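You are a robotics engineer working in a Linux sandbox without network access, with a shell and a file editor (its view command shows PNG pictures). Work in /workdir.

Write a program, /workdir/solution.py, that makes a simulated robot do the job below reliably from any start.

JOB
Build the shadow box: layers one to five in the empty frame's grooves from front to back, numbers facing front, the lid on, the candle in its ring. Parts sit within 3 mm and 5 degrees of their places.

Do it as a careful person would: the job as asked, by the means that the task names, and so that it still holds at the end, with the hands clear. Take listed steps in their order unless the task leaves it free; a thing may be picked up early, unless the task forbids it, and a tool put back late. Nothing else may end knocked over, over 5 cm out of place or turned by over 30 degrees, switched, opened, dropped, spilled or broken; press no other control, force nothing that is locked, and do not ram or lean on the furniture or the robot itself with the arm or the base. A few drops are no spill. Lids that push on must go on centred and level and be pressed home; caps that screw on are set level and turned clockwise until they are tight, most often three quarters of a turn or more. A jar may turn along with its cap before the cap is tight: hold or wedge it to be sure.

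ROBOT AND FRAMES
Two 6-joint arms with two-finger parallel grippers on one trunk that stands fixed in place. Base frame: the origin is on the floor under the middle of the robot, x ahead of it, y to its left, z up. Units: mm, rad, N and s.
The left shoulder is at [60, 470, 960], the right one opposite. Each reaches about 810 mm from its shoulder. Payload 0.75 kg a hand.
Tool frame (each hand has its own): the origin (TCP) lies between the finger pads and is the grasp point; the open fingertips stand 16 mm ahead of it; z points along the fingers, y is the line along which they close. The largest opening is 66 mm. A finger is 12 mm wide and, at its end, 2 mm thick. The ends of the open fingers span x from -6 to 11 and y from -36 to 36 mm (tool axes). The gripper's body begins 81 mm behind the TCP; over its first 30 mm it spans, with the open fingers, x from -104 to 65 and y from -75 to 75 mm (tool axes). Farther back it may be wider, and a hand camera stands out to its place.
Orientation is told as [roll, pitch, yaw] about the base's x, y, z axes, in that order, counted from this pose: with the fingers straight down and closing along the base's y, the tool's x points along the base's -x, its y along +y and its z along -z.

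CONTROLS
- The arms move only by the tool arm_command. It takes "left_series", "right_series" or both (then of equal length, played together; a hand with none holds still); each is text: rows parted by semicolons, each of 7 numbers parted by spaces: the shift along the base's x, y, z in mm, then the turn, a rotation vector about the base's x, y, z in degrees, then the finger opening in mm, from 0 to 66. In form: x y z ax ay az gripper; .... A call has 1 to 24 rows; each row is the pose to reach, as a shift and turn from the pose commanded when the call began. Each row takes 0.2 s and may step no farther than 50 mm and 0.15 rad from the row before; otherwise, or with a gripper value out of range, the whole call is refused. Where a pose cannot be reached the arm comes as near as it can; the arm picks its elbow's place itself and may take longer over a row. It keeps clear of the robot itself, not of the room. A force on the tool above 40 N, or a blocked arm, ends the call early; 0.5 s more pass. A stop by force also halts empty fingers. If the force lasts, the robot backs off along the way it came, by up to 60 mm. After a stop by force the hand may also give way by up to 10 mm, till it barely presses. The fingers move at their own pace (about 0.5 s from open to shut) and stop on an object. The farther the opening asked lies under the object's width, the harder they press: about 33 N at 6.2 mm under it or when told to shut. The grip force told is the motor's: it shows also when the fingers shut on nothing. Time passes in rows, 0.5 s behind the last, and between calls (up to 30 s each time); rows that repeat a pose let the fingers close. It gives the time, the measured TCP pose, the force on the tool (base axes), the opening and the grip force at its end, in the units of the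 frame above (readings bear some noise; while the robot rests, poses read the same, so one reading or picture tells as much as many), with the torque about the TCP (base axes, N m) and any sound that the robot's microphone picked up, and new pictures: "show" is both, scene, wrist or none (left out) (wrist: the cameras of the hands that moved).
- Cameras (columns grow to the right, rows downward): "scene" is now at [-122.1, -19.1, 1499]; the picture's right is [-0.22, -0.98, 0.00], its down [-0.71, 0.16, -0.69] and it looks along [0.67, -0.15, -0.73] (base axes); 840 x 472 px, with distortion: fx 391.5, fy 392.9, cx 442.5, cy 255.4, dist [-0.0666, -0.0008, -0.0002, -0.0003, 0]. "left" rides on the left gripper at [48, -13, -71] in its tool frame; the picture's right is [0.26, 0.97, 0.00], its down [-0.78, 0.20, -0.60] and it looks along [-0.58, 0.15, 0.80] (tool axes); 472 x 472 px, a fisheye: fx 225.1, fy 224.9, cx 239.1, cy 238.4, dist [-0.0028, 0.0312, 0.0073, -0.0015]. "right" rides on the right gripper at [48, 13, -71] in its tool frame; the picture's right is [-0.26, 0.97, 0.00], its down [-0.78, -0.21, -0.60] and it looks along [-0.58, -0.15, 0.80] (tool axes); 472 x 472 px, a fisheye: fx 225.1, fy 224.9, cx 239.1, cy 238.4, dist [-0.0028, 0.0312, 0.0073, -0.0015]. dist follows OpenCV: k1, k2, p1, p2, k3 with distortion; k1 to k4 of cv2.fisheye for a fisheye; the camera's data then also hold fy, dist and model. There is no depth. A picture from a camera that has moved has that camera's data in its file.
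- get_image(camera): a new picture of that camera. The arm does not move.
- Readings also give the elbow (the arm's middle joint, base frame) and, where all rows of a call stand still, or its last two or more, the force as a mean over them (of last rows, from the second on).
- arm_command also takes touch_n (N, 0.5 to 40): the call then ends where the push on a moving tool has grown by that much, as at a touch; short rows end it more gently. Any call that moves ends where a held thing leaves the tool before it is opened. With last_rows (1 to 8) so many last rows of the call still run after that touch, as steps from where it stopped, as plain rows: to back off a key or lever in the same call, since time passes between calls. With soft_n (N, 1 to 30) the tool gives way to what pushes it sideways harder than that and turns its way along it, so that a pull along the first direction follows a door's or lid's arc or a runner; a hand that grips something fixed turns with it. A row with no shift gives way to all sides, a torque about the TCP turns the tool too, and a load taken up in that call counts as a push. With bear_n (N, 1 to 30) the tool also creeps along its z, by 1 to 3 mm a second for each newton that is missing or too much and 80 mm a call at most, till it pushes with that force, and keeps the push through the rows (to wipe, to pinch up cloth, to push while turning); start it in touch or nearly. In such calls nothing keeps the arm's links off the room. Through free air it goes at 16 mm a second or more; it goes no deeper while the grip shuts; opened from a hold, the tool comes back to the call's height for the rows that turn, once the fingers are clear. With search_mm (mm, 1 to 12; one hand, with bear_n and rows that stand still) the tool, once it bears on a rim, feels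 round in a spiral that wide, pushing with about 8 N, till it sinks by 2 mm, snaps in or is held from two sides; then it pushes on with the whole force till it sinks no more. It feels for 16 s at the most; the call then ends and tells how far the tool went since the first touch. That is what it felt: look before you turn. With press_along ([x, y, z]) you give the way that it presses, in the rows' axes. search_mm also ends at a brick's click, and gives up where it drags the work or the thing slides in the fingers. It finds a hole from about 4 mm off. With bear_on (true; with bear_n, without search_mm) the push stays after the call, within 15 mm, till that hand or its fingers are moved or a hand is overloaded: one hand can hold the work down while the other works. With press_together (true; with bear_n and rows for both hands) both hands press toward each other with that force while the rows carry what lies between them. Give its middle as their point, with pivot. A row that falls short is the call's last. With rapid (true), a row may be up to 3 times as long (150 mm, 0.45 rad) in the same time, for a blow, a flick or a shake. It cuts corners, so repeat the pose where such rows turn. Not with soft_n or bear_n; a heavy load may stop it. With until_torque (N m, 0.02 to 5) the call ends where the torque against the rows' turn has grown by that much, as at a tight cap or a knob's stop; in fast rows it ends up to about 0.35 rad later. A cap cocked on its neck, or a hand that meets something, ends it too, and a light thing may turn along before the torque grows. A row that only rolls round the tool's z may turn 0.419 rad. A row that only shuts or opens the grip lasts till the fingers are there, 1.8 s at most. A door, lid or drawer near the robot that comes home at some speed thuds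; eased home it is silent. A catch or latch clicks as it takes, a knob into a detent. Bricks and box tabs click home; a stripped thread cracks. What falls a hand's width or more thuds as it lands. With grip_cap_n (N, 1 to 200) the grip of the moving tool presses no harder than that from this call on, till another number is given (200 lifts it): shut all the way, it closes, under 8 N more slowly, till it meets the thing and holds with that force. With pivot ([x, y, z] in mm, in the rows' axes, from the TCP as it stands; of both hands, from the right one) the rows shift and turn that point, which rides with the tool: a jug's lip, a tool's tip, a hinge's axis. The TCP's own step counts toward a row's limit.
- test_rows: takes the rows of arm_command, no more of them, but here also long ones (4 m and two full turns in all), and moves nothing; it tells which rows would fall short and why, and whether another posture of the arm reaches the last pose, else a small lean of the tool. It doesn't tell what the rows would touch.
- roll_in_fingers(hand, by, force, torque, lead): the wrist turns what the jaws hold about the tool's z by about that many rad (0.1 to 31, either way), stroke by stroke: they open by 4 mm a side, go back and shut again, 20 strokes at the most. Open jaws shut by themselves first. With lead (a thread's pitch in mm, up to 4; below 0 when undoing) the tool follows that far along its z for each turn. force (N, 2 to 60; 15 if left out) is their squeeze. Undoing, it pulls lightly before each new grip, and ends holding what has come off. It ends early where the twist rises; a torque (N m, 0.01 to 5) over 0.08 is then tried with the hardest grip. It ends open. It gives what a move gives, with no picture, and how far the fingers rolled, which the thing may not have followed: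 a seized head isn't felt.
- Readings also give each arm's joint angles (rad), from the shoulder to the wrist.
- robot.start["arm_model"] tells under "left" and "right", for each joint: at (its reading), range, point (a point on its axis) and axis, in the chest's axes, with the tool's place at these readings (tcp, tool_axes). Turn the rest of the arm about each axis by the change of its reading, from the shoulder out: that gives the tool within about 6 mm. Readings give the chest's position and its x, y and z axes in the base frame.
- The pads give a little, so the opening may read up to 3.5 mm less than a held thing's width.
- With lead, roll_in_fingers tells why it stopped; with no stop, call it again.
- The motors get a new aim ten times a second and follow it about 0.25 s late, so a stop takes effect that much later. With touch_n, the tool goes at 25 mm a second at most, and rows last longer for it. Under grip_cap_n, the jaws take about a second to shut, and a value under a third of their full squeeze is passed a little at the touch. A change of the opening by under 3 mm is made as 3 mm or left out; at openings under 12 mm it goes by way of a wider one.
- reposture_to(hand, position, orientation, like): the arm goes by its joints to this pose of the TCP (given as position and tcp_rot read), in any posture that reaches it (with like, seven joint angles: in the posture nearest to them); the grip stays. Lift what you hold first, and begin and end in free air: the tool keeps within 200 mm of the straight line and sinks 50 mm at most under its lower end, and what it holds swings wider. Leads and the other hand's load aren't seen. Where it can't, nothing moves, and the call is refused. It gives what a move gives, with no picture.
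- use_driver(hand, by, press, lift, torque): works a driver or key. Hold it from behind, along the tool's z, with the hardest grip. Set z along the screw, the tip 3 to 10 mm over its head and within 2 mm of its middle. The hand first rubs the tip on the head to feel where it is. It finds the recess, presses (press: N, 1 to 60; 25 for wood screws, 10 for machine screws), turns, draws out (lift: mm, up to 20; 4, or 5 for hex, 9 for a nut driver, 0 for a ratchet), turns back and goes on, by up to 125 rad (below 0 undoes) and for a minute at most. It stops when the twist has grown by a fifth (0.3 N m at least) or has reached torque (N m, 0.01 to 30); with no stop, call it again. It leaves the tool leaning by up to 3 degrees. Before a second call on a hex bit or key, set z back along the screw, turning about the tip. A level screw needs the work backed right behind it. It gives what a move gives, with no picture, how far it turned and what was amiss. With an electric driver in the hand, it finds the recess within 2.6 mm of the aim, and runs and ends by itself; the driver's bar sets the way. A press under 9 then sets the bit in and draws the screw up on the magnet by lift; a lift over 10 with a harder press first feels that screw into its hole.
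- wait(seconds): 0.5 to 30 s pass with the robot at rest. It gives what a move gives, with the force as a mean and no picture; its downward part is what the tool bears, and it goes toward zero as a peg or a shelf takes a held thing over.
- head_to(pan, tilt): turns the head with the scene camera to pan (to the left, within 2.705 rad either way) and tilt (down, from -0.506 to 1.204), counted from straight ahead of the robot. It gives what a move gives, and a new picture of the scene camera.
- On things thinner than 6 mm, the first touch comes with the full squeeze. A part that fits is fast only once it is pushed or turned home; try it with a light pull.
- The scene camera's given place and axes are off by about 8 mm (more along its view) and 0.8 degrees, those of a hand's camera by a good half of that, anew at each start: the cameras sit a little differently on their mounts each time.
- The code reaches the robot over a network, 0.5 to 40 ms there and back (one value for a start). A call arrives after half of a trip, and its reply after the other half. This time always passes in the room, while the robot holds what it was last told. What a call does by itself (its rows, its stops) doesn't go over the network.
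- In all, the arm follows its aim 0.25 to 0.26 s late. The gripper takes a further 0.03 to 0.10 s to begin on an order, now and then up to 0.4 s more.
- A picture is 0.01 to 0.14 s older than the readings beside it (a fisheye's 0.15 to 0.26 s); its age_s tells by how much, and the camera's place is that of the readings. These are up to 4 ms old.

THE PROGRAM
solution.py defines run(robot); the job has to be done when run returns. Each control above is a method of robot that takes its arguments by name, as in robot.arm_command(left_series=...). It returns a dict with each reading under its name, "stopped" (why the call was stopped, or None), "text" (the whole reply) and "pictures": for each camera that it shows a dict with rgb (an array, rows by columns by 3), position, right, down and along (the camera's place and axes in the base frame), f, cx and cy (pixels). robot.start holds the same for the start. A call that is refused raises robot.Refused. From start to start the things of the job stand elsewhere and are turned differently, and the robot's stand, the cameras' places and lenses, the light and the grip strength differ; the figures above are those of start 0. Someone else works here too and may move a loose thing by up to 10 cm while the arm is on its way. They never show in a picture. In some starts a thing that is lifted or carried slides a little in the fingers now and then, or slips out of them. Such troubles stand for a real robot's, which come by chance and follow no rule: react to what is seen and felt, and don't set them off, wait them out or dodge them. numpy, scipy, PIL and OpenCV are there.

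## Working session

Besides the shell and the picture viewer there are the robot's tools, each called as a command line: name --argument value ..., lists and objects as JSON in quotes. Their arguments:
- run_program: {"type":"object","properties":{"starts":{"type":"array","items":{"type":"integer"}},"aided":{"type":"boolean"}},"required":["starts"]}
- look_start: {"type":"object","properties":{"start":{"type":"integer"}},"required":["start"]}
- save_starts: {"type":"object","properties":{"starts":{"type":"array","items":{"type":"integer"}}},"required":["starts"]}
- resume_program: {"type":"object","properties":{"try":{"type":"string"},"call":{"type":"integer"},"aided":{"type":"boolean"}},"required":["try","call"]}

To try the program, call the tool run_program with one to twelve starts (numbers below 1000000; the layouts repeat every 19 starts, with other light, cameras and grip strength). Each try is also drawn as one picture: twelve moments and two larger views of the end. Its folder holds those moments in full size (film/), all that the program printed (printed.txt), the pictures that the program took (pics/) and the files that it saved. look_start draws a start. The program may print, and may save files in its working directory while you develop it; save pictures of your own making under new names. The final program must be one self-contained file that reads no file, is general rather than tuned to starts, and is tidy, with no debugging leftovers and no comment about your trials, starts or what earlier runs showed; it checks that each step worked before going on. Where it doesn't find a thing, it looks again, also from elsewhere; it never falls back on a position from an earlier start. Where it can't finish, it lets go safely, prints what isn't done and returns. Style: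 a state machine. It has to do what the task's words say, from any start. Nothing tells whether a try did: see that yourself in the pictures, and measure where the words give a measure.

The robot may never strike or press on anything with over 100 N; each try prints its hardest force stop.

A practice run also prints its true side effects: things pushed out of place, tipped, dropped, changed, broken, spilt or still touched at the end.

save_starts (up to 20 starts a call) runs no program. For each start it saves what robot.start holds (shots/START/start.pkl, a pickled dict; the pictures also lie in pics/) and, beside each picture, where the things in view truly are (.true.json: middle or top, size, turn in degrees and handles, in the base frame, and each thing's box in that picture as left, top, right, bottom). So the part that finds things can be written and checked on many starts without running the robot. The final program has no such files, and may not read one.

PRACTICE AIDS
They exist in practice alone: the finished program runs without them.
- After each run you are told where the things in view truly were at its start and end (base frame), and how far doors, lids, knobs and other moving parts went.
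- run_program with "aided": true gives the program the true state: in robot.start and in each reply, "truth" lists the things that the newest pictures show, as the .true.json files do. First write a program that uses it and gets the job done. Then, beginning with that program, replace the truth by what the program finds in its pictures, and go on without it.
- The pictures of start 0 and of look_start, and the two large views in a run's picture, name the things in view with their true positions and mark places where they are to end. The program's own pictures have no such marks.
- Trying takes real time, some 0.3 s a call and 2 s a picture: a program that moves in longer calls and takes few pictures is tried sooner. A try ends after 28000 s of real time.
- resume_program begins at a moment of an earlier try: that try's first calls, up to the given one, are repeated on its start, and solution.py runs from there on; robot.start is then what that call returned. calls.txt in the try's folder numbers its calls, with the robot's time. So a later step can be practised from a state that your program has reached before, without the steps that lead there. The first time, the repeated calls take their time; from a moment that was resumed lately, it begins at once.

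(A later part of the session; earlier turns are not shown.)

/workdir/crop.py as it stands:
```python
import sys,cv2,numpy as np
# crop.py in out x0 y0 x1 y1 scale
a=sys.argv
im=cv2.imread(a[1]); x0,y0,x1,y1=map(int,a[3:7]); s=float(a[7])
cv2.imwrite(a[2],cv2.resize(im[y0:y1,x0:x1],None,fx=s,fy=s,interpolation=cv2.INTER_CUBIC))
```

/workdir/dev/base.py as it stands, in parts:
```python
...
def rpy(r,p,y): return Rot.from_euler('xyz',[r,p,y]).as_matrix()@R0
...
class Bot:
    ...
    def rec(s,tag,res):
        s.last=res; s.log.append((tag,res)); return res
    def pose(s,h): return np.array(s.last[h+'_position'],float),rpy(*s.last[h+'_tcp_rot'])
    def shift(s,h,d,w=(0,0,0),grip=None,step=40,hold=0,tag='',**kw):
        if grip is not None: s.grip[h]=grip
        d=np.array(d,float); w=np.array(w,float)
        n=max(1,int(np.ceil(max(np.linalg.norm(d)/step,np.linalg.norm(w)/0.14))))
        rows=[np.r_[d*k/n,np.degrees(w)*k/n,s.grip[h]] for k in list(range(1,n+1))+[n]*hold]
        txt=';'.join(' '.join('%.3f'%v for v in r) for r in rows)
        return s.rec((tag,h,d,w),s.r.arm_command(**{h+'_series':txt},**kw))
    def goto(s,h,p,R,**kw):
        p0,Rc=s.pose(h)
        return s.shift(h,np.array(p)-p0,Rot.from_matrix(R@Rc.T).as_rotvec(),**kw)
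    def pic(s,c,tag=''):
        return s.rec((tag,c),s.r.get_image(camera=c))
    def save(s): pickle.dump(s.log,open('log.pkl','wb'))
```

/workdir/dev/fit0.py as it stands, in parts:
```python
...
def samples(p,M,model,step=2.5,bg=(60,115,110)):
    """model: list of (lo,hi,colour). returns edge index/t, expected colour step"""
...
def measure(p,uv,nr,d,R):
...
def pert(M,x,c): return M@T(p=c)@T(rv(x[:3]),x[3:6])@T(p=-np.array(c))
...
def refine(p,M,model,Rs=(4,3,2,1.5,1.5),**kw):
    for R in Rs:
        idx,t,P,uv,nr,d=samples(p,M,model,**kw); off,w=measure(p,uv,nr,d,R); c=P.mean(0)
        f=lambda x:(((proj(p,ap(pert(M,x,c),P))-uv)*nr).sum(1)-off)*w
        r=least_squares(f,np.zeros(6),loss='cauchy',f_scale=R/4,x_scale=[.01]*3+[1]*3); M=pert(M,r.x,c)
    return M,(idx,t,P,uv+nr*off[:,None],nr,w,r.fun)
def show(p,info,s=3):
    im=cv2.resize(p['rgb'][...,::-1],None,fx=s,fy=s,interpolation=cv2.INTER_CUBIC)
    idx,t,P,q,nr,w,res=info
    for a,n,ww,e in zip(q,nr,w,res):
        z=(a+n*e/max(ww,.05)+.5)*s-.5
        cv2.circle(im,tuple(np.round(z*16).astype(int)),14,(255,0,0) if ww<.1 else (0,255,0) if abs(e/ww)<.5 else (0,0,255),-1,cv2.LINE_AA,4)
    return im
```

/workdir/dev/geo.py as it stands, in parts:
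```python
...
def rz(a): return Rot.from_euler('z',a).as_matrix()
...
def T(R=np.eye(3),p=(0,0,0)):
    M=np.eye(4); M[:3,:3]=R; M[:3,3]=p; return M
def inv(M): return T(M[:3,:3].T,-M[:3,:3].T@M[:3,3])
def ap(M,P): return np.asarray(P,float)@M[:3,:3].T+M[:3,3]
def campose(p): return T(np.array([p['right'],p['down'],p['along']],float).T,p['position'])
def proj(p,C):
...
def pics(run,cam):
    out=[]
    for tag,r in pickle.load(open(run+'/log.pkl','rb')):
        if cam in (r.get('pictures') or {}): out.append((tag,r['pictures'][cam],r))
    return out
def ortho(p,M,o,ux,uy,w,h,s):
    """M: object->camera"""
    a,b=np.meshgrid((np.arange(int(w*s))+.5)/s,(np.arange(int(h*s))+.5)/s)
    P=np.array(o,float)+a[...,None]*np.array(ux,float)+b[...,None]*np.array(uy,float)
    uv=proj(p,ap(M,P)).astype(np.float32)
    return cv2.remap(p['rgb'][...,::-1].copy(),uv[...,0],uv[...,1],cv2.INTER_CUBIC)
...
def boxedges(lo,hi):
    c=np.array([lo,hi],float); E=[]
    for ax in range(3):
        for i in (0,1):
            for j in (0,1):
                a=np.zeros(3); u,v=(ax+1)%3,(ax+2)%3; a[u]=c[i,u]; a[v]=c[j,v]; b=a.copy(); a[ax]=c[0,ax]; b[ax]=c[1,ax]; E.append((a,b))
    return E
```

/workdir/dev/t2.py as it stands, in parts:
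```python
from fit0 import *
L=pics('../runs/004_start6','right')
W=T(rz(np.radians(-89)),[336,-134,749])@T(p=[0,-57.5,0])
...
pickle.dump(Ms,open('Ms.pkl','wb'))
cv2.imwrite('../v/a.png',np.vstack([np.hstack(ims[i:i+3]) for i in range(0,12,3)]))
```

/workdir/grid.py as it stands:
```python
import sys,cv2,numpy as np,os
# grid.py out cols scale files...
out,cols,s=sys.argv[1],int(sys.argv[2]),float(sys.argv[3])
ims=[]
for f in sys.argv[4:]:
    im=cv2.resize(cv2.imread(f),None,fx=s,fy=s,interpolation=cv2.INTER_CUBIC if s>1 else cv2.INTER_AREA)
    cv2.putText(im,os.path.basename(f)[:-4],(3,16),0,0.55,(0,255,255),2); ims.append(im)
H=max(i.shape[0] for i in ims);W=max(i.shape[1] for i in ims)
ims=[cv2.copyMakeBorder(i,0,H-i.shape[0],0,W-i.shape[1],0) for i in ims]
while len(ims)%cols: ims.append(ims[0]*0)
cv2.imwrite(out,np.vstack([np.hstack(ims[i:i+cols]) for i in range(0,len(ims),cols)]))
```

View /workdir/v/a.png

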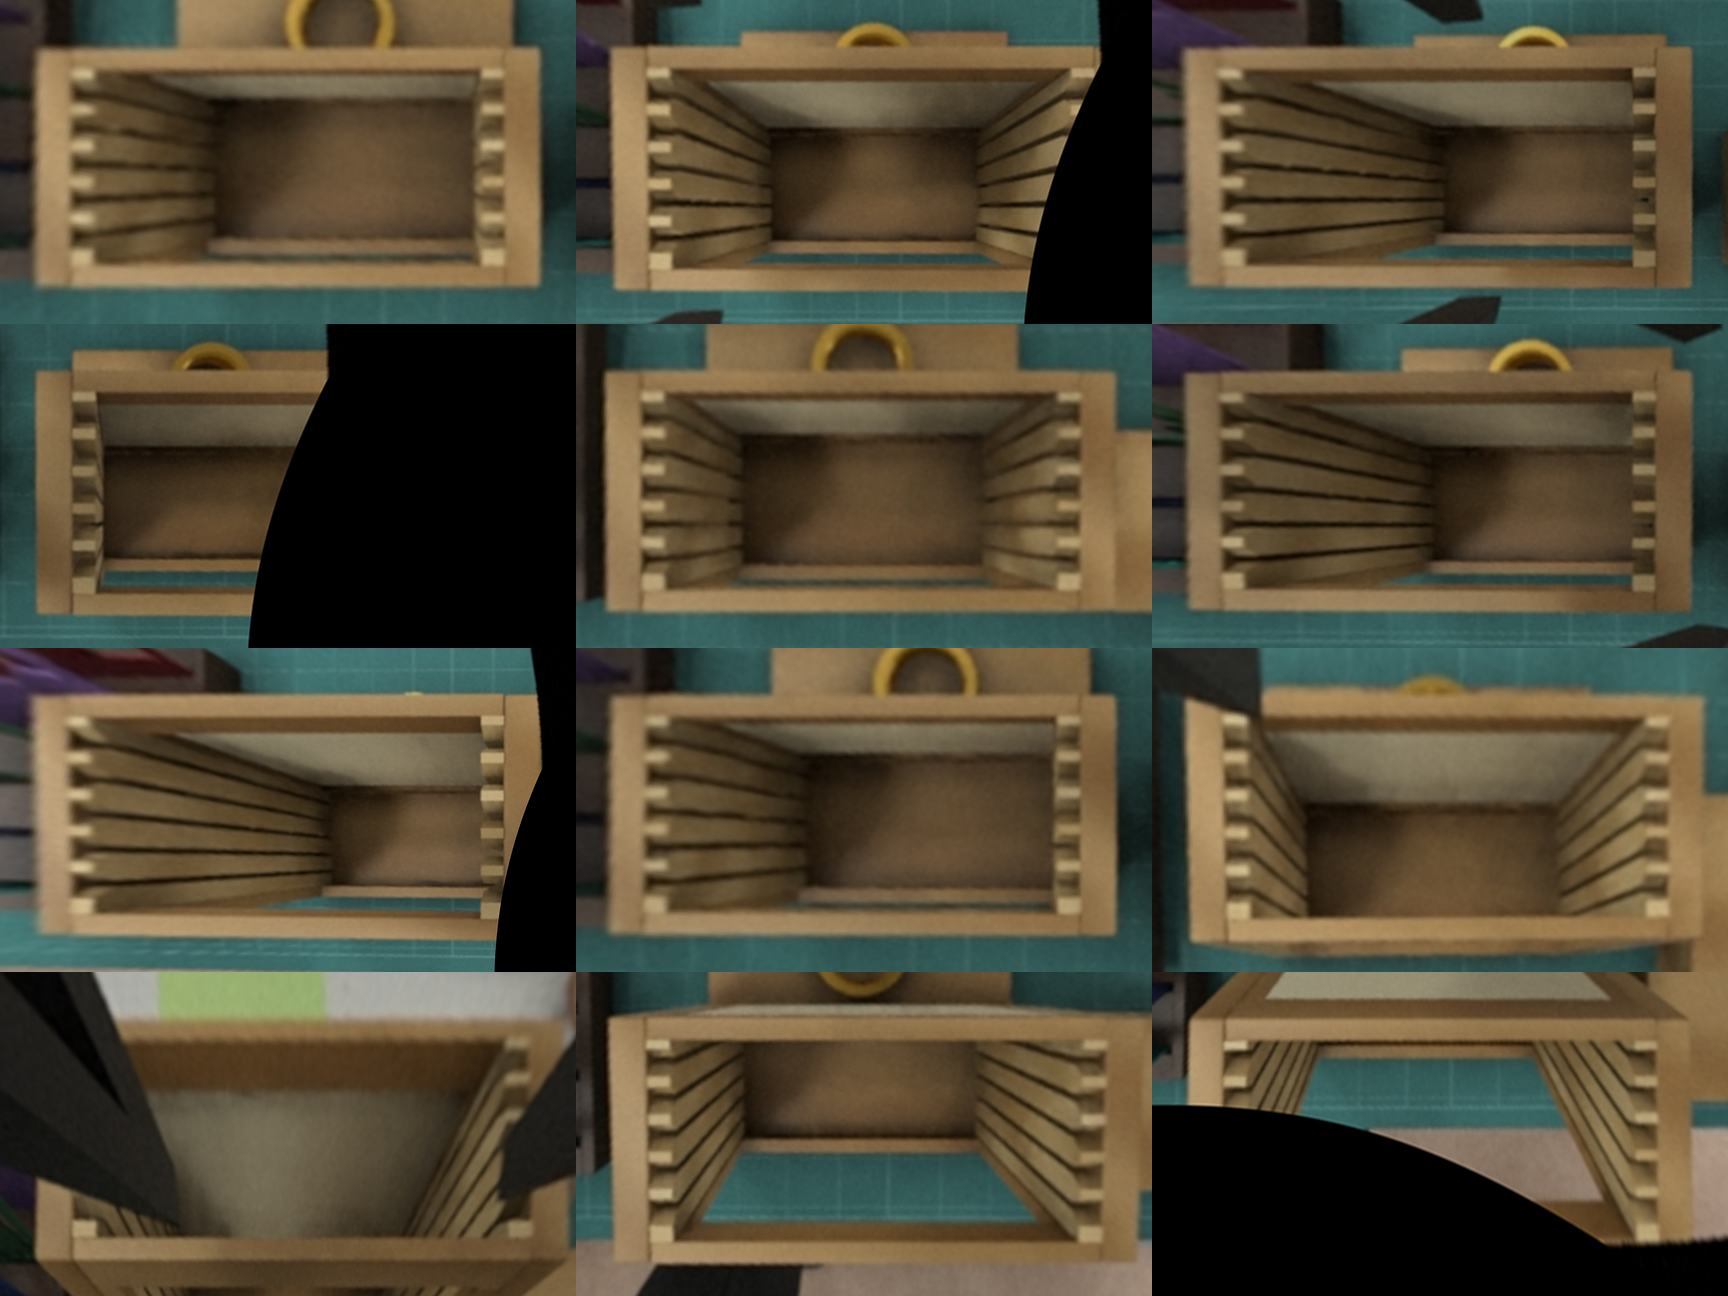

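```bash
cd /workdir/dev; cat > t3.py <<'E'
from fit0 import *
L=pics('../runs/004_start6','right'); Ms=pickle.load(open('Ms.pkl','rb'))
def rule(im,s,x0,y0,sy=-1,st=10):
    h,w=im.shape[:2]
    for x in np.arange(np.ceil(x0/st)*st,x0+w/s,st):
        u=int((x-x0)*s); cv2.line(im,(u,0),(u,8),(0,255,255)); cv2.line(im,(u,h-8),(u,h),(0,255,255)); cv2.putText(im,'%d'%x,(u+2,20),0,.4,(0,255,255))
    for y in np.arange(np.floor(y0/st)*st,y0-h/s,-st):
        v=int((y0-y)*s); cv2.line(im,(0,v),(8,v),(0,255,255));cv2.line(im,(w-8,v),(w,v),(0,255,255)); cv2.putText(im,'%d'%y,(10,v+4),0,.4,(0,255,255))
    return im
if __name__=='__main__':
  a=rule(ortho(L[6][1],Ms[6],[-54,-5,112],[0,1,0],[0,0,-1],76,112,6),6,-5,112)
  b=rule(ortho(L[1][1],Ms[1],[-54,-5,112],[0,1,0],[0,0,-1],76,112,6),6,-5,112)
  c=rule(ortho(L[9][1],Ms[9],[-76,0,112],[1,0,0],[0,0,-1],152,112,6),6,-76,112)
  d=rule(ortho(L[11][1],Ms[11],[-76,66,112],[1,0,0],[0,0,-1],152,112,6),6,-76,112)
  e=rule(ortho(L[11][1],Ms[11],[-76,120,8],[1,0,0],[0,-1,0],152,112,6),6,-76,120)
  cv2.imwrite('../v/a.png',np.vstack([np.hstack([a,b,c]),np.hstack([d,e])]))
  for i in range(13):
    p=L[i][1]; W=T(rz(np.radians(-89)),[336,-134,749])@T(p=[0,-57.5,0]); C=W@inv(Ms[i]); Cr=campose(p)
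    print(i,(C[:3,3]-Cr[:3,3]).round(1),np.degrees(Rot.from_matrix(C[:3,:3]@Cr[:3,:3].T).as_rotvec()).round(2))
E
python3 t3.py
```

```text
0 [ 9.5 -0.  -0.3] [-1.87  1.29  2.48]
1 [ 0.1 -2.3  0.7] [-1.86 -1.07  3.15]
2 [ 3.8  3.8 -4.8] [-2.52 -0.38  3.19]
3 [ 3.3 -1.2  1.6] [-1.6  -1.44  2.89]
4 [ 3.3 -1.1  0.1] [-1.23  0.96  2.29]
5 [ 3.3  0.5 -2.7] [-3.    0.9   2.31]
6 [-0.   7.3  0.3] [-1.91 -1.52  3.03]
7 [7.2 1.  0.1] [-1.96  1.12  3.1 ]
8 [ -1.  -12.    0.2] [-0.02 -0.9   3.69]
9 [ 6.1 -7.3  2.3] [-2.52  2.11  2.86]
10 [-1.9 -6.1  4.2] [-0.66 -1.86  2.99]
11 [ 7.4 -6.2 -7.6] [0.26 2.87 2.51]
12 [ 9.3  3.3 -1.6] [-2.67  1.74  2.89]
```

View /workdir/v/a.png

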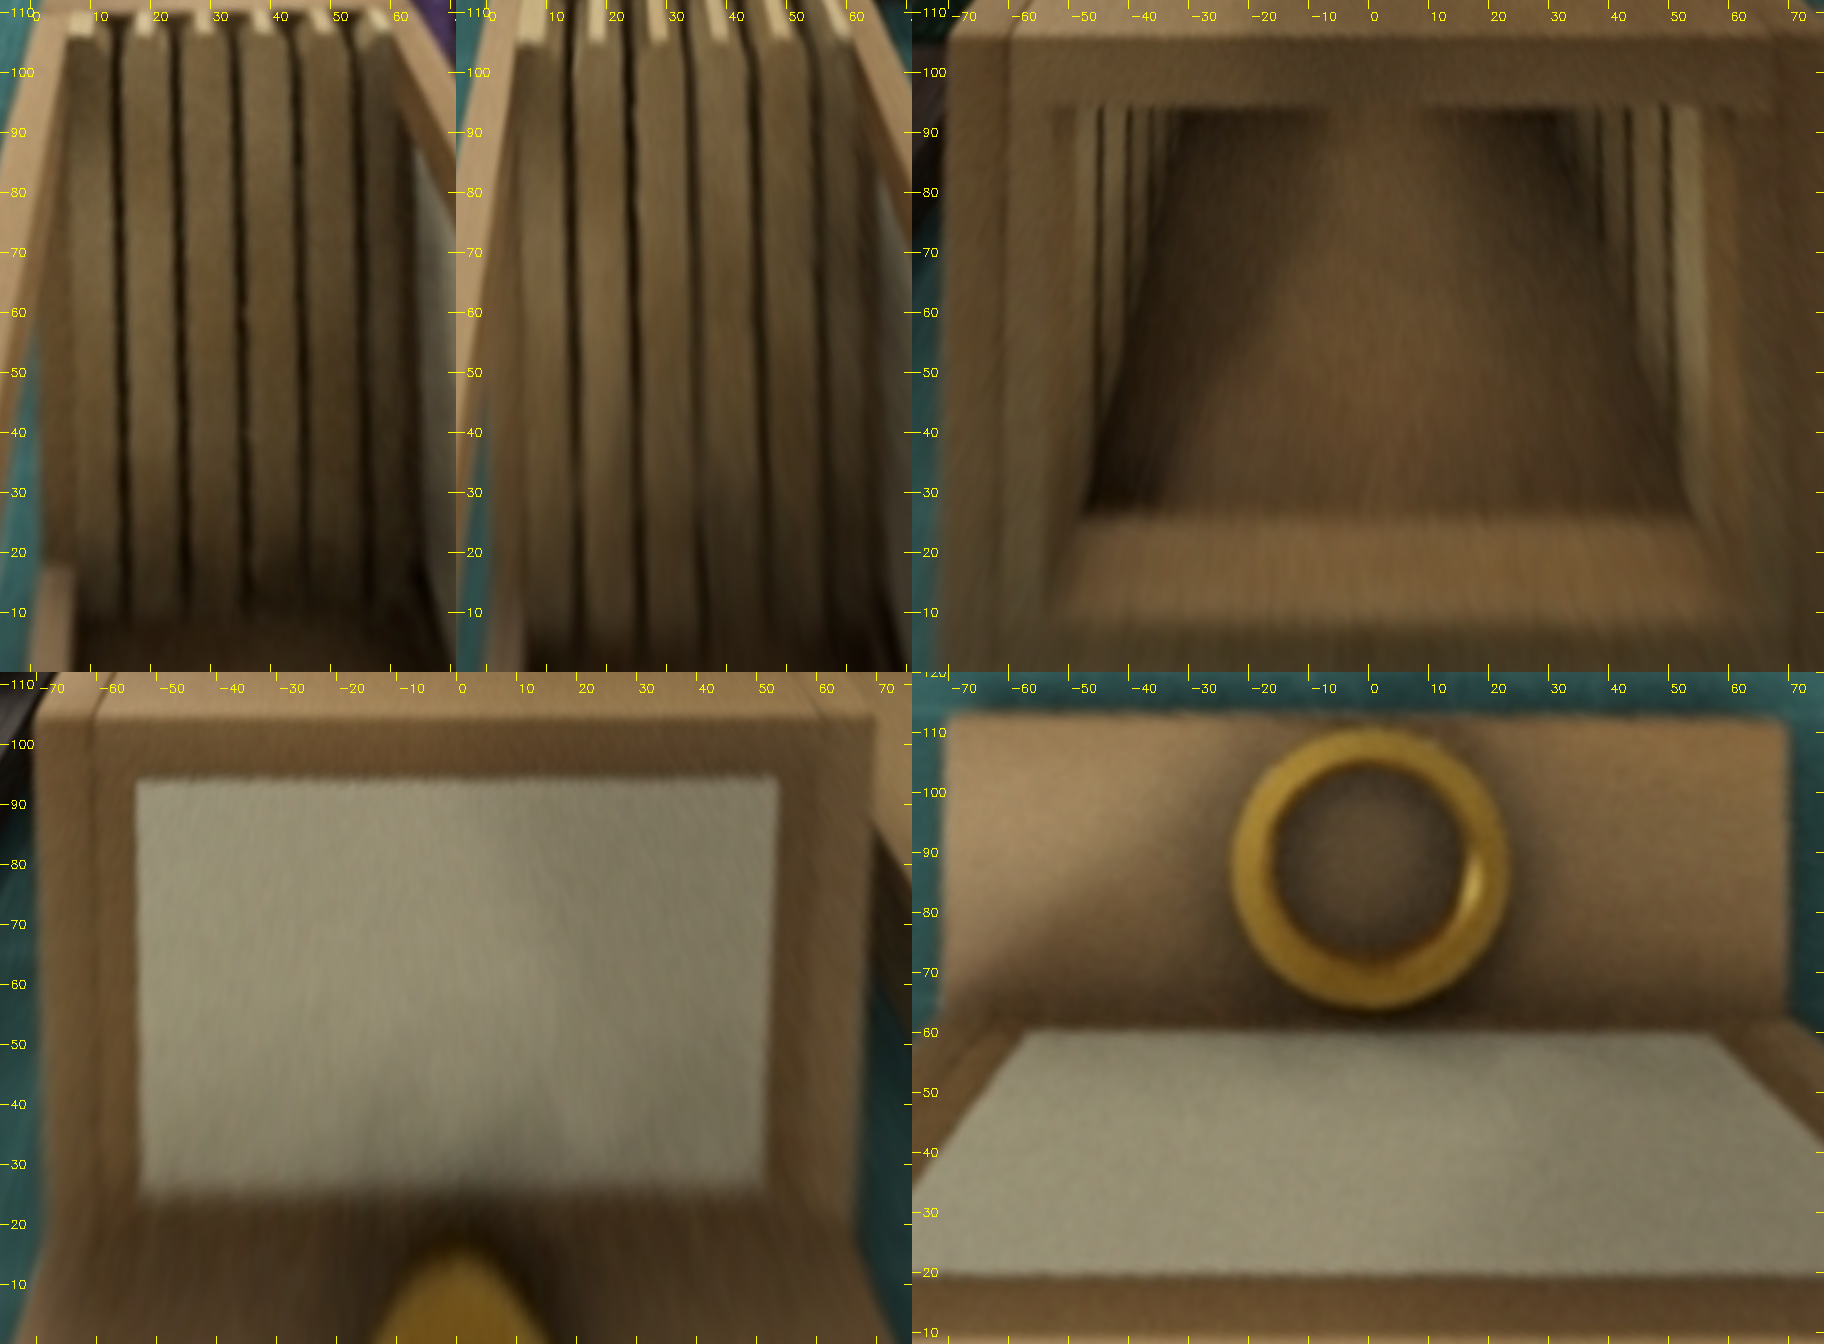

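```bash
cd /workdir/dev; cat > ba.py <<'E'
from fit0 import *
from scipy.sparse import lil_matrix
def bundle(ps,Ms,mk,par,free,iters=(3,2,1.5,1.5,1.5),**kw):
    par=dict(par); Ms=list(Ms)
    for R in iters:
        obs=[]
        for p,M in zip(ps,Ms):
            idx,t,P,uv,nr,d=samples(p,M,mk(par),**kw); off,w=measure(p,uv,nr,d,R); obs.append((idx,t,uv+nr*off[:,None],nr,w,P.mean(0)))
        nf=len(free); x0=np.r_[[par[k] for k in free],np.zeros(6*len(ps))]
        def f(x):
            q=dict(par); q.update(zip(free,x[:nf])); E=np.array([e for m in mk(q) for e in boxedges(m[0],m[1])]); out=[]
            for i,(p,M,(idx,t,uv,nr,w,c)) in enumerate(zip(ps,Ms,obs)):
                P=E[idx,0]+(E[idx,1]-E[idx,0])*t[:,None]
                out.append(((proj(p,ap(pert(M,x[nf+6*i:nf+6*i+6],c),P))-uv)*nr).sum(1)*w)
            return np.r_[np.concatenate(out),(x[:nf]-x0[:nf])*.1]
        r=least_squares(f,x0,loss='cauchy',f_scale=R/5,x_scale=np.r_[[1]*nf,([.01]*3+[1]*3)*len(ps)],max_nfev=8)
        par.update(zip(free,r.x[:nf])); Ms=[pert(M,r.x[nf+6*i:nf+6*i+6],obs[i][-1]) for i,M in enumerate(Ms)]
        print(R,np.median(abs(r.fun)).round(3),{k:round(float(par[k]),2) for k in free})
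    return par,Ms
E
cat > t4.py <<'E'
from ba import *
from t3 import rule
L=pics('../runs/004_start6','right'); Ms=pickle.load(open('Ms.pkl','rb'))
wood=(165,125,78); rib=(200,170,115); paper=(230,220,180)
def mk(q):
    m=[([q['xi'],0,0],[70,q['D'],106],wood),([-70,0,0],[-q['xi'],q['D'],106],wood),([-70,0,0],[70,q['Y'],q['base']],wood),
     ([-61,0,q['zb']],[61,q['fb'],106],wood),([-61,q['bb'],q['zb']],[61,q['D'],106],wood),([-61,0,0],[61,q['fb'],q['sill']],wood),
     ([-q['xp'],q['pi'],q['zp']],[q['xp'],q['po'],q['zb']],paper),([-61,q['bb'],0],[61,q['D'],q['zp']],wood)]
    for s in (-1,1):
        def bx(x0,x1,y0,y1,z0,z1,c): m.append(([min(s*x0,s*x1),y0,z0],[max(s*x0,s*x1),y1,z1],c))
        bx(q['xp'],61,q['bb'],q['D'],0,100,wood); bx(q['xf'],61,0,q['fb'],0,100,wood)
        for k in range(6):
            y0=q['fb'] if k==0 else q['g']+q['pitch']*(k-1)+q['mouth']; y1=q['bb'] if k==5 else q['g']+q['pitch']*k-q['mouth']
            bx(q['xr'],q['xi'],y0,y1,q['zr']-.3,q['zr'],rib)
        bx(q['xr'],q['xi'],q['fb'],q['bb'],0,99,(110,90,55))
    return m
par=dict(xi=60,D=66,Y=115,base=8,zb=94,fb=6,bb=60.5,sill=18,xp=54,xf=54,pi=63,po=65.5,zp=18,g=14,pitch=10,mouth=3.5,xr=54,zr=106)
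use=[0,1,2,3,4,5,6,7,8,10,11,12]
par,M2=bundle([L[i][1] for i in use],[Ms[i] for i in use],mk,par,list(par))
for i,M in zip(use,M2): Ms[i]=M
pickle.dump(Ms,open('Ms2.pkl','wb'))
for i in use:
    p=L[i][1]; W=T(rz(np.radians(-89)),[336,-134,749])@T(p=[0,-57.5,0]); C=W@inv(Ms[i]); Cr=campose(p)
    print(i,(C[:3,3]-Cr[:3,3]).round(1),np.degrees(Rot.from_matrix(C[:3,:3]@Cr[:3,:3].T).as_rotvec()).round(2))
ims=[]
for i in (2,11):
    M,info=refine(L[i][1],Ms[i],mk(par),(1.5,)); ims.append(show(L[i][1],info,3)[:1000,200:1100])
cv2.imwrite('../v/a.png',np.hstack(ims))
E
time python3 t4.py
```

```text
3 0.344 {'xi': 59.97, 'D': 66.73, 'Y': 115.03, 'base': 8.03, 'zb': 94.43, 'fb': 5.62, 'bb': 61.2, 'sill': 17.95, 'xp': 53.91, 'xf': 53.93, 'pi': 63.05, 'po': 65.46, 'zp': 18.02, 'g': 13.79, 'pitch': 10.36, 'mouth': 3.64, 'xr': 53.78, 'zr': 106.06}
2 0.155 {'xi': 60.02, 'D': 66.75, 'Y': 115.69, 'base': 8.36, 'zb': 95.5, 'fb': 5.93, 'bb': 60.82, 'sill': 17.49, 'xp': 53.44, 'xf': 53.78, 'pi': 62.81, 'po': 65.34, 'zp': 17.94, 'g': 14.05, 'pitch': 10.21, 'mouth': 3.68, 'xr': 53.83, 'zr': 106.18}
1.5 0.093 {'xi': 59.99, 'D': 66.26, 'Y': 114.95, 'base': 10.26, 'zb': 95.42, 'fb': 5.9, 'bb': 60.37, 'sill': 21.29, 'xp': 52.78, 'xf': 53.22, 'pi': 62.85, 'po': 66.31, 'zp': 20.26, 'g': 14.05, 'pitch': 10.07, 'mouth': 3.62, 'xr': 53.85, 'zr': 106.18}
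1.5 0.095 {'xi': 60.02, 'D': 66.16, 'Y': 114.97, 'base': 10.5, 'zb': 95.36, 'fb': 5.92, 'bb': 60.29, 'sill': 20.98, 'xp': 53.12, 'xf': 53.48, 'pi': 62.88, 'po': 66.21, 'zp': 21.3, 'g': 14.03, 'pitch': 10.05, 'mouth': 3.62, 'xr': 53.89, 'zr': 106.16}
1.5 0.094 {'xi': 60.03, 'D': 66.12, 'Y': 114.86, 'base': 10.55, 'zb': 95.38, 'fb': 5.93, 'bb': 60.24, 'sill': 21.23, 'xp': 53.11, 'xf': 53.49, 'pi': 62.86, 'po': 66.19, 'zp': 21.17, 'g': 14.03, 'pitch': 10.04, 'mouth': 3.61, 'xr': 53.91, 'zr': 106.16}
0 [ 7.7 -1.8 -1.2] [-1.39  0.84  2.42]
1 [ 3.3 -1.1 -1.8] [-1.55  0.37  3.28]
2 [ 5.4  2.5 -6.1] [-1.89  0.68  3.24]
3 [ 6.6 -0.9 -0.9] [-1.37  0.2   3.09]
4 [ 4.8 -1.2 -1.6] [-1.46  1.63  2.29]
5 [ 5.1 -1.6 -4.7] [-2.02  1.84  2.45]
6 [ 2.7  5.8 -2.4] [-0.74 -0.27  3.5 ]
7 [ 4.7 -1.2 -1.9] [-1.29  0.38  3.15]
8 [ 4.5 -4.3 -2.7] [-1.75  0.64  3.14]
10 [-0.4 -4.6 -1. ] [-0.49 -0.65  2.96]
11 [ 3.7 -4.  -5.5] [-0.38  1.25  2.9 ]
12 [ 7.   1.4 -2.9] [-2.1   1.22  2.78]
real	0m11.347s
user	0m16.842s
sys	0m0.167s
```

View /workdir/v/a.png

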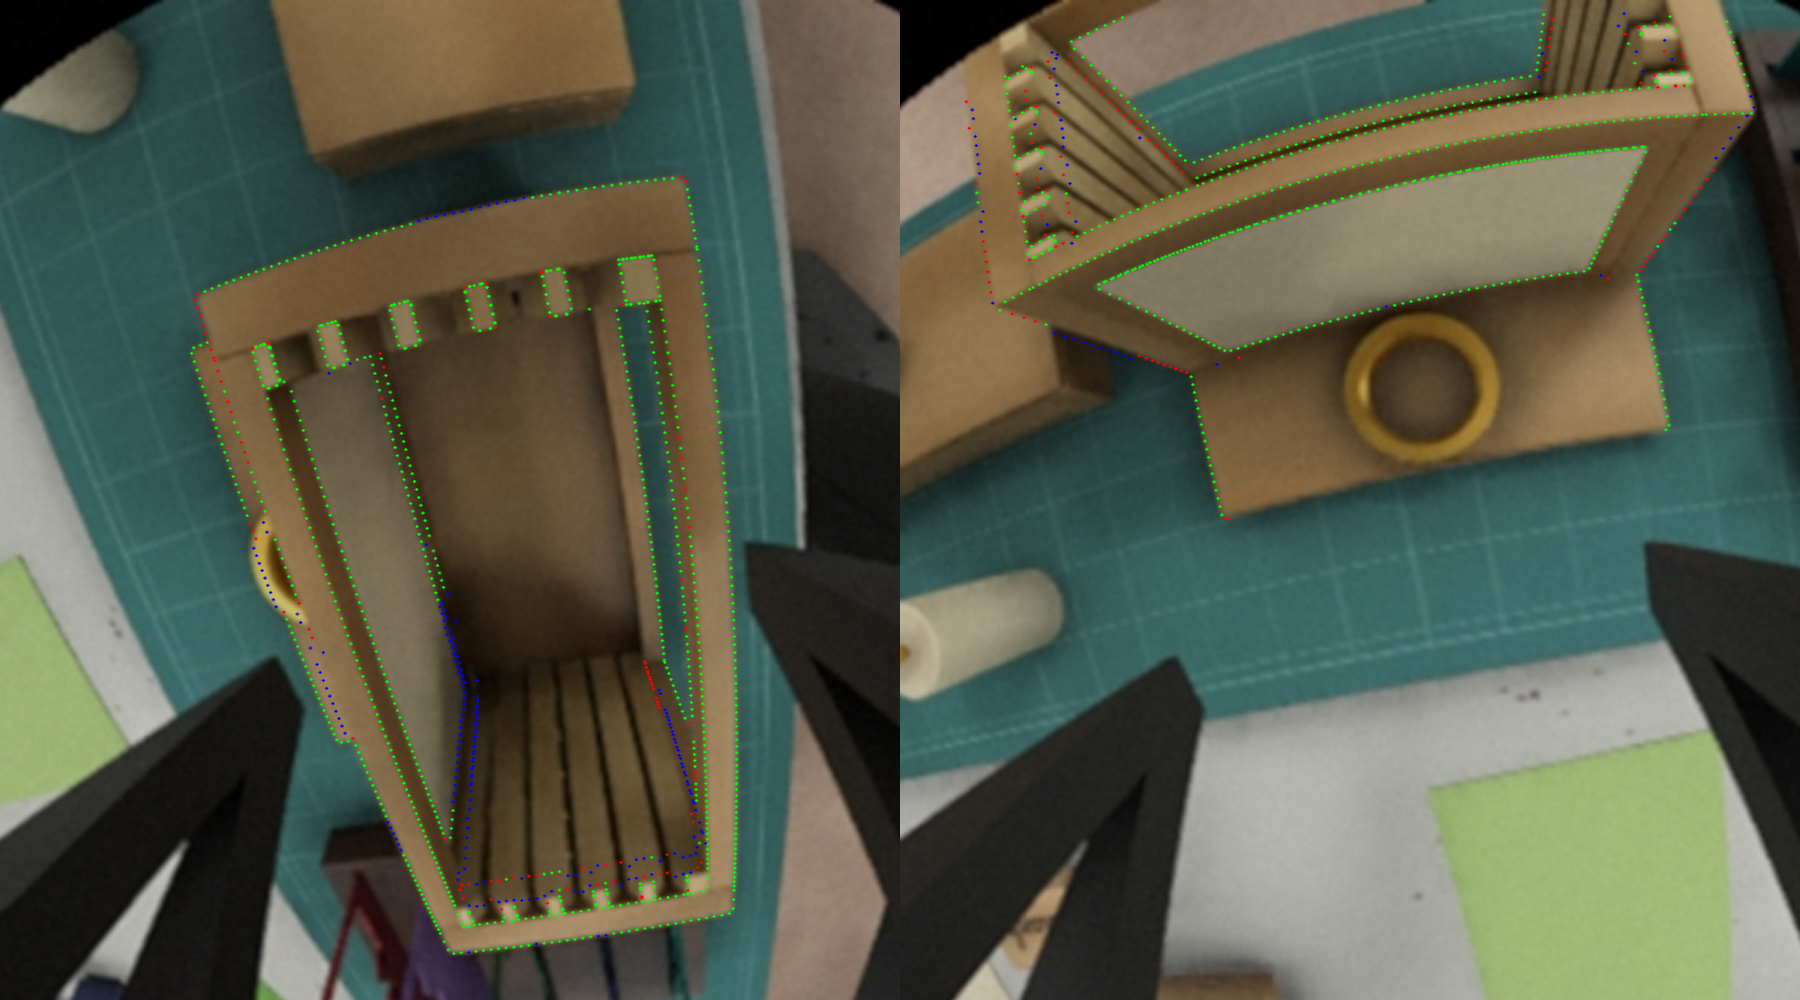

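```bash
cd /workdir
cat > dev/ex2.py <<'E'
def run(robot):
    b=Bot(robot)
    T={t['name']:t for t in robot.start['truth']}
    def view(h,p,R,tag,show='wrist',**kw):
        b.goto(h,p,R,**kw); r=b.goto(h,p,R,show=show,tag=tag)
        print(tag,np.round(p,1),r[h+'_position'],r[h+'_tcp_rot'],r[h+'_contact_force'],r['stopped'])
    try:
        c=np.array(T['slotted layer holder']['centre']); c[2]=749
        h='left'; q=np.pi/2
        b.goto(h,c+[0,0,260],rpy(0,0,0))
        view(h,c+[-70,0,170],rpy(0,-.4,0),'h front')
        view(h,c+[-100,0,150],rpy(0,-.5,0),'h front low')
        view(h,c+[20,0,170],rpy(0,.3,0),'h top')
        view(h,c+[110,0,170],rpy(0,.5,0),'h back')
        view(h,c+[0,0,200],rpy(0,0,-q),'h side')
        view(h,c+[-40,30,160],rpy(0,0,-q),'h side2')
        view(h,c+[40,100,140],rpy(0,-.3,-q),'h side3')
        view(h,c+[0,130,100],rpy(0,-.5,-q),'h side4')
        b.goto(h,c+[0,130,250],rpy(0,0,-q))
        h='right'
        c=np.array(T['shadow frame lid']['centre']); c[2]=749
        b.goto(h,c+[0,0,260],rpy(0,0,0))
        view(h,c+[0,0,150],rpy(0,0,0),'l')
        view(h,c+[-30,0,110],rpy(0,-.2,0),'l2')
        view(h,c+[-20,0,120],rpy(0,0,q),'l3')
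        view(h,c+[0,-70,130],rpy(0,-.1,q),'l4')
        c=np.array(T['battery candle']['centre']); c[2]=749
        view(h,c+[0,0,170],rpy(0,0,0),'c')
        view(h,c+[-40,0,110],rpy(0,-.3,0),'c2')
        view(h,c+[80,0,110],rpy(0,0.5,0),'c3')
        view(h,c+[0,-45,110],rpy(0,-0.3,q),'c4')
        b.goto(h,[330,-120,1080],rpy(0,0,q))
        view(h,[330,-60,1080],rpy(0,-.9,q),'g')
        view('left',[330,130,1000],rpy(0,0,0),'g1',grip=66); b.pic('right','g1')
        view('left',[330,130,1000],rpy(0,0,-q),'g2',grip=66); b.pic('right','g2')
        view('left',[330,130,1000],rpy(0,0,-q),'g3',grip=14,show='both'); b.pic('right','g3')
        view('left',[330,130,1000],rpy(0,0,q),'g4',grip=0,show='both'); b.pic('right','g4')
    finally:
        b.save()
E
sed -i 's/n=max(1,int(np.ceil(max(np.linalg.norm(d)\/step,np.linalg.norm(w)\/0.14))))/n=max(1,int(np.ceil(max(np.linalg.norm(d)\/step,np.linalg.norm(w)\/0.145))))/' dev/base.py
cat dev/base.py dev/ex2.py > solution.py
```

```text
(no output)
```

run_program --starts '[8]' --aided true

```text
start 8: the program crashed; ended at 50 s after 41 calls; force stops 0; side effects: none; picture: runs/005_start8/film.png
truly, at the start (base frame, mm): empty shadow frame middle [293.0, 65.0, 802.0], turned -89.0 degrees; green scene layer middle [302.0, 250.0, 813.0], turned -89.0 degrees; red scene layer middle [362.0, 251.0, 813.0], turned -89.0 degrees; teal scene layer middle [241.0, 250.0, 813.0], turned -89.0 degrees; purple scene layer middle [331.0, 251.0, 813.0], turned -89.0 degrees; blue scene layer middle [266.0, 250.0, 813.0], turned -89.0 degrees; shadow frame lid middle [262.0, -112.0, 775.0], turned -89.0 degrees; battery candle middle [362.0, -94.0, 793.0], turned -179.0 degrees; teal project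 mat middle [301.0, 25.0, 744.0], turned -89.0 degrees; card blank middle [520.0, 50.0, 741.0], turned -86.0 degrees; card blank middle [510.0, 410.0, 741.0], turned -91.0 degrees; glued sample scene middle [344.0, -286.0, 825.0], turned -89.0 degrees; rubber stamp middle [490.0, -190.0, 753.0], turned -84.0 degrees; rubber stamp middle [550.0, -120.0, 753.0], turned -90.0 degrees; card scrap middle [480.0, 250.0, 741.0], turned -170.0 degrees; slotted layer holder middle [299.0, 250.0, 760.0], turned -89.0 degrees
truly, at the end (base frame, mm): empty shadow frame middle [293.0, 65.0, 802.0], turned -89.0 degrees; green scene layer middle [302.0, 250.0, 813.0], turned -89.0 degrees; red scene layer middle [362.0, 251.0, 813.0], turned -89.0 degrees; teal scene layer middle [241.0, 250.0, 813.0], turned -89.0 degrees; purple scene layer middle [331.0, 251.0, 813.0], turned -89.0 degrees; blue scene layer middle [266.0, 250.0, 813.0], turned -89.0 degrees; shadow frame lid middle [262.0, -112.0, 775.0], turned -89.0 degrees; battery candle middle [362.0, -94.0, 793.0], turned -179.0 degrees; slotted layer holder middle [299.0, 250.0, 760.0], turned -89.0 degrees; teal project mat middle [301.0, 25.0, 744.0], turned -89.0 degrees; card scrap middle [480.0, 250.0, 741.0], turned -170.0 degrees; card blank middle [520.0, 50.0, 741.0], turned -86.0 degrees; glued sample scene middle [344.0, -286.0, 825.0], turned -89.0 degrees; ink cube middle [590.0, 270.0, 755.0], turned -100.0 degrees; rubber stamp middle [490.0, -190.0, 753.0], turned -84.0 degrees; rubber stamp middle [550.0, -120.0, 753.0], turned -90.0 degrees
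h front [229. 250. 919.] [229.3, 250.2, 921.5] [-0.01, -0.417, 0.0] [-0.2, 0.4, 2.1] None
h front low [199. 250. 899.] [199.1, 249.2, 897.6] [-0.002, -0.505, 0.003] [0.3, 0.0, 1.2] None
h top [319. 250. 919.] [318.6, 248.8, 918.5] [0.005, 0.307, 0.0] [-4.2, 2.5, -1.6] None
h back [409. 250. 919.] [410.1, 249.7, 918.9] [-0.002, 0.501, 0.002] [-5.4, 2.4, 0.5] None
h side [299. 250. 949.] [298.5, 249.6, 949.4] [0.002, -0.002, -1.579] [3.5, -3.9, 0.7] None
h side2 [259. 280. 909.] [259.2, 279.7, 910.9] [0.007, -0.006, -1.569] [2.2, -2.0, 0.6] None
h side3 [339. 350. 889.] [340.6, 348.9, 888.5] [-0.002, -0.309, -1.574] [-4.0, 0.8, 0.0] None
h side4 [299. 380. 849.] [298.4, 380.3, 848.9] [0.004, -0.504, -1.569] [-0.1, -0.8, 1.5] None
l [ 262. -112.  899.] [259.7, -115.2, 895.1] [-0.005, 0.003, 0.0] [-1.6, -2.5, 0.2] None
l2 [ 232. -112.  859.] [232.5, -112.8, 857.9] [-0.005, -0.204, 0.003] [0.3, 2.8, 1.8] None
l3 [ 242. -112.  869.] [241.7, -113.4, 866.8] [0.009, 0.007, 1.576] [-1.2, -1.3, -0.3] None
l4 [ 262. -182.  879.] [262.6, -181.5, 879.2] [0.0, -0.101, 1.568] [3.0, 4.7, -1.7] None
c [362. -94. 919.] [361.8, -95.3, 919.2] [-0.009, 0.004, -0.013] [-2.5, -3.6, 0.4] None
c2 [322. -94. 859.] [323.4, -95.3, 858.6] [0.003, -0.307, -0.005] [2.2, 4.7, -2.5] None
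c3 [442. -94. 859.] [437.2, -93.6, 863.0] [0.009, 0.473, -0.011] [1.6, 1.1, 1.1] None
c4 [ 362. -139.  859.] [362.6, -139.9, 859.4] [0.005, -0.298, 1.575] [4.6, 3.9, -1.6] None
g [ 330  -60 1080] [330.1, -58.8, 1080.2] [0.009, -0.903, 1.562] [4.5, 4.3, 0.9] None
g1 [ 330  130 1000] [331.0, 126.7, 993.6] [0.014, 0.004, 0.001] [4.7, -5.8, 0.9] None
Traceback (most recent call last):
  File "solution.py", line 61, in run
    view('left',[330,130,1000],rpy(0,0,-q),'g2',grip=66); b.pic('right','g2')
    ~~~~^^^^^^^^^^^^^^^^^^^^^^^^^^^^^^^^^^^^^^^^^^^^^^^^
  File "solution.py", line 31, in view
    b.goto(h,p,R,**kw); r=b.goto(h,p,R,show=show,tag=tag)
    ~~~~~~^^^^^^^^^^^^
  File "solution.py", line 22, in goto
    p0,Rc=s.pose(h)
          ~~~~~~^^^
  File "solution.py", line 13, in pose
    def pose(s,h): return np.array(s.last[h+'_position'],float),rpy(*s.last[h+'_tcp_rot'])
                                   ~~~~~~^^^^^^^^^^^^^^^
KeyError: 'left_position'
```

```bash
cd /workdir; sed -i 's/s.last=res; s.log.append/s.last={**s.last,**res}; s.log.append/' dev/base.py; ls runs/005_start8/pics/*.png | xargs -n1 basename | tr '\n' ' '; P=runs/005_start8/pics; python3 grid.py v/a.png 4 1 $(ls $P/*_left.png | tail -n +2 | head -8); python3 grid.py v/b.png 5 .8 $(ls $P/*_right.png | tail -n +2 )
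```

```text
000_left.png 000_right.png 000_scene.png 003_left.png 005_left.png 008_left.png 010_left.png 013_left.png 015_left.png 017_left.png 020_left.png 024_right.png 027_right.png 029_right.png 032_right.png 034_right.png 037_right.png 039_right.png 042_right.png 045_right.png 048_left.png 049_right.png 
```

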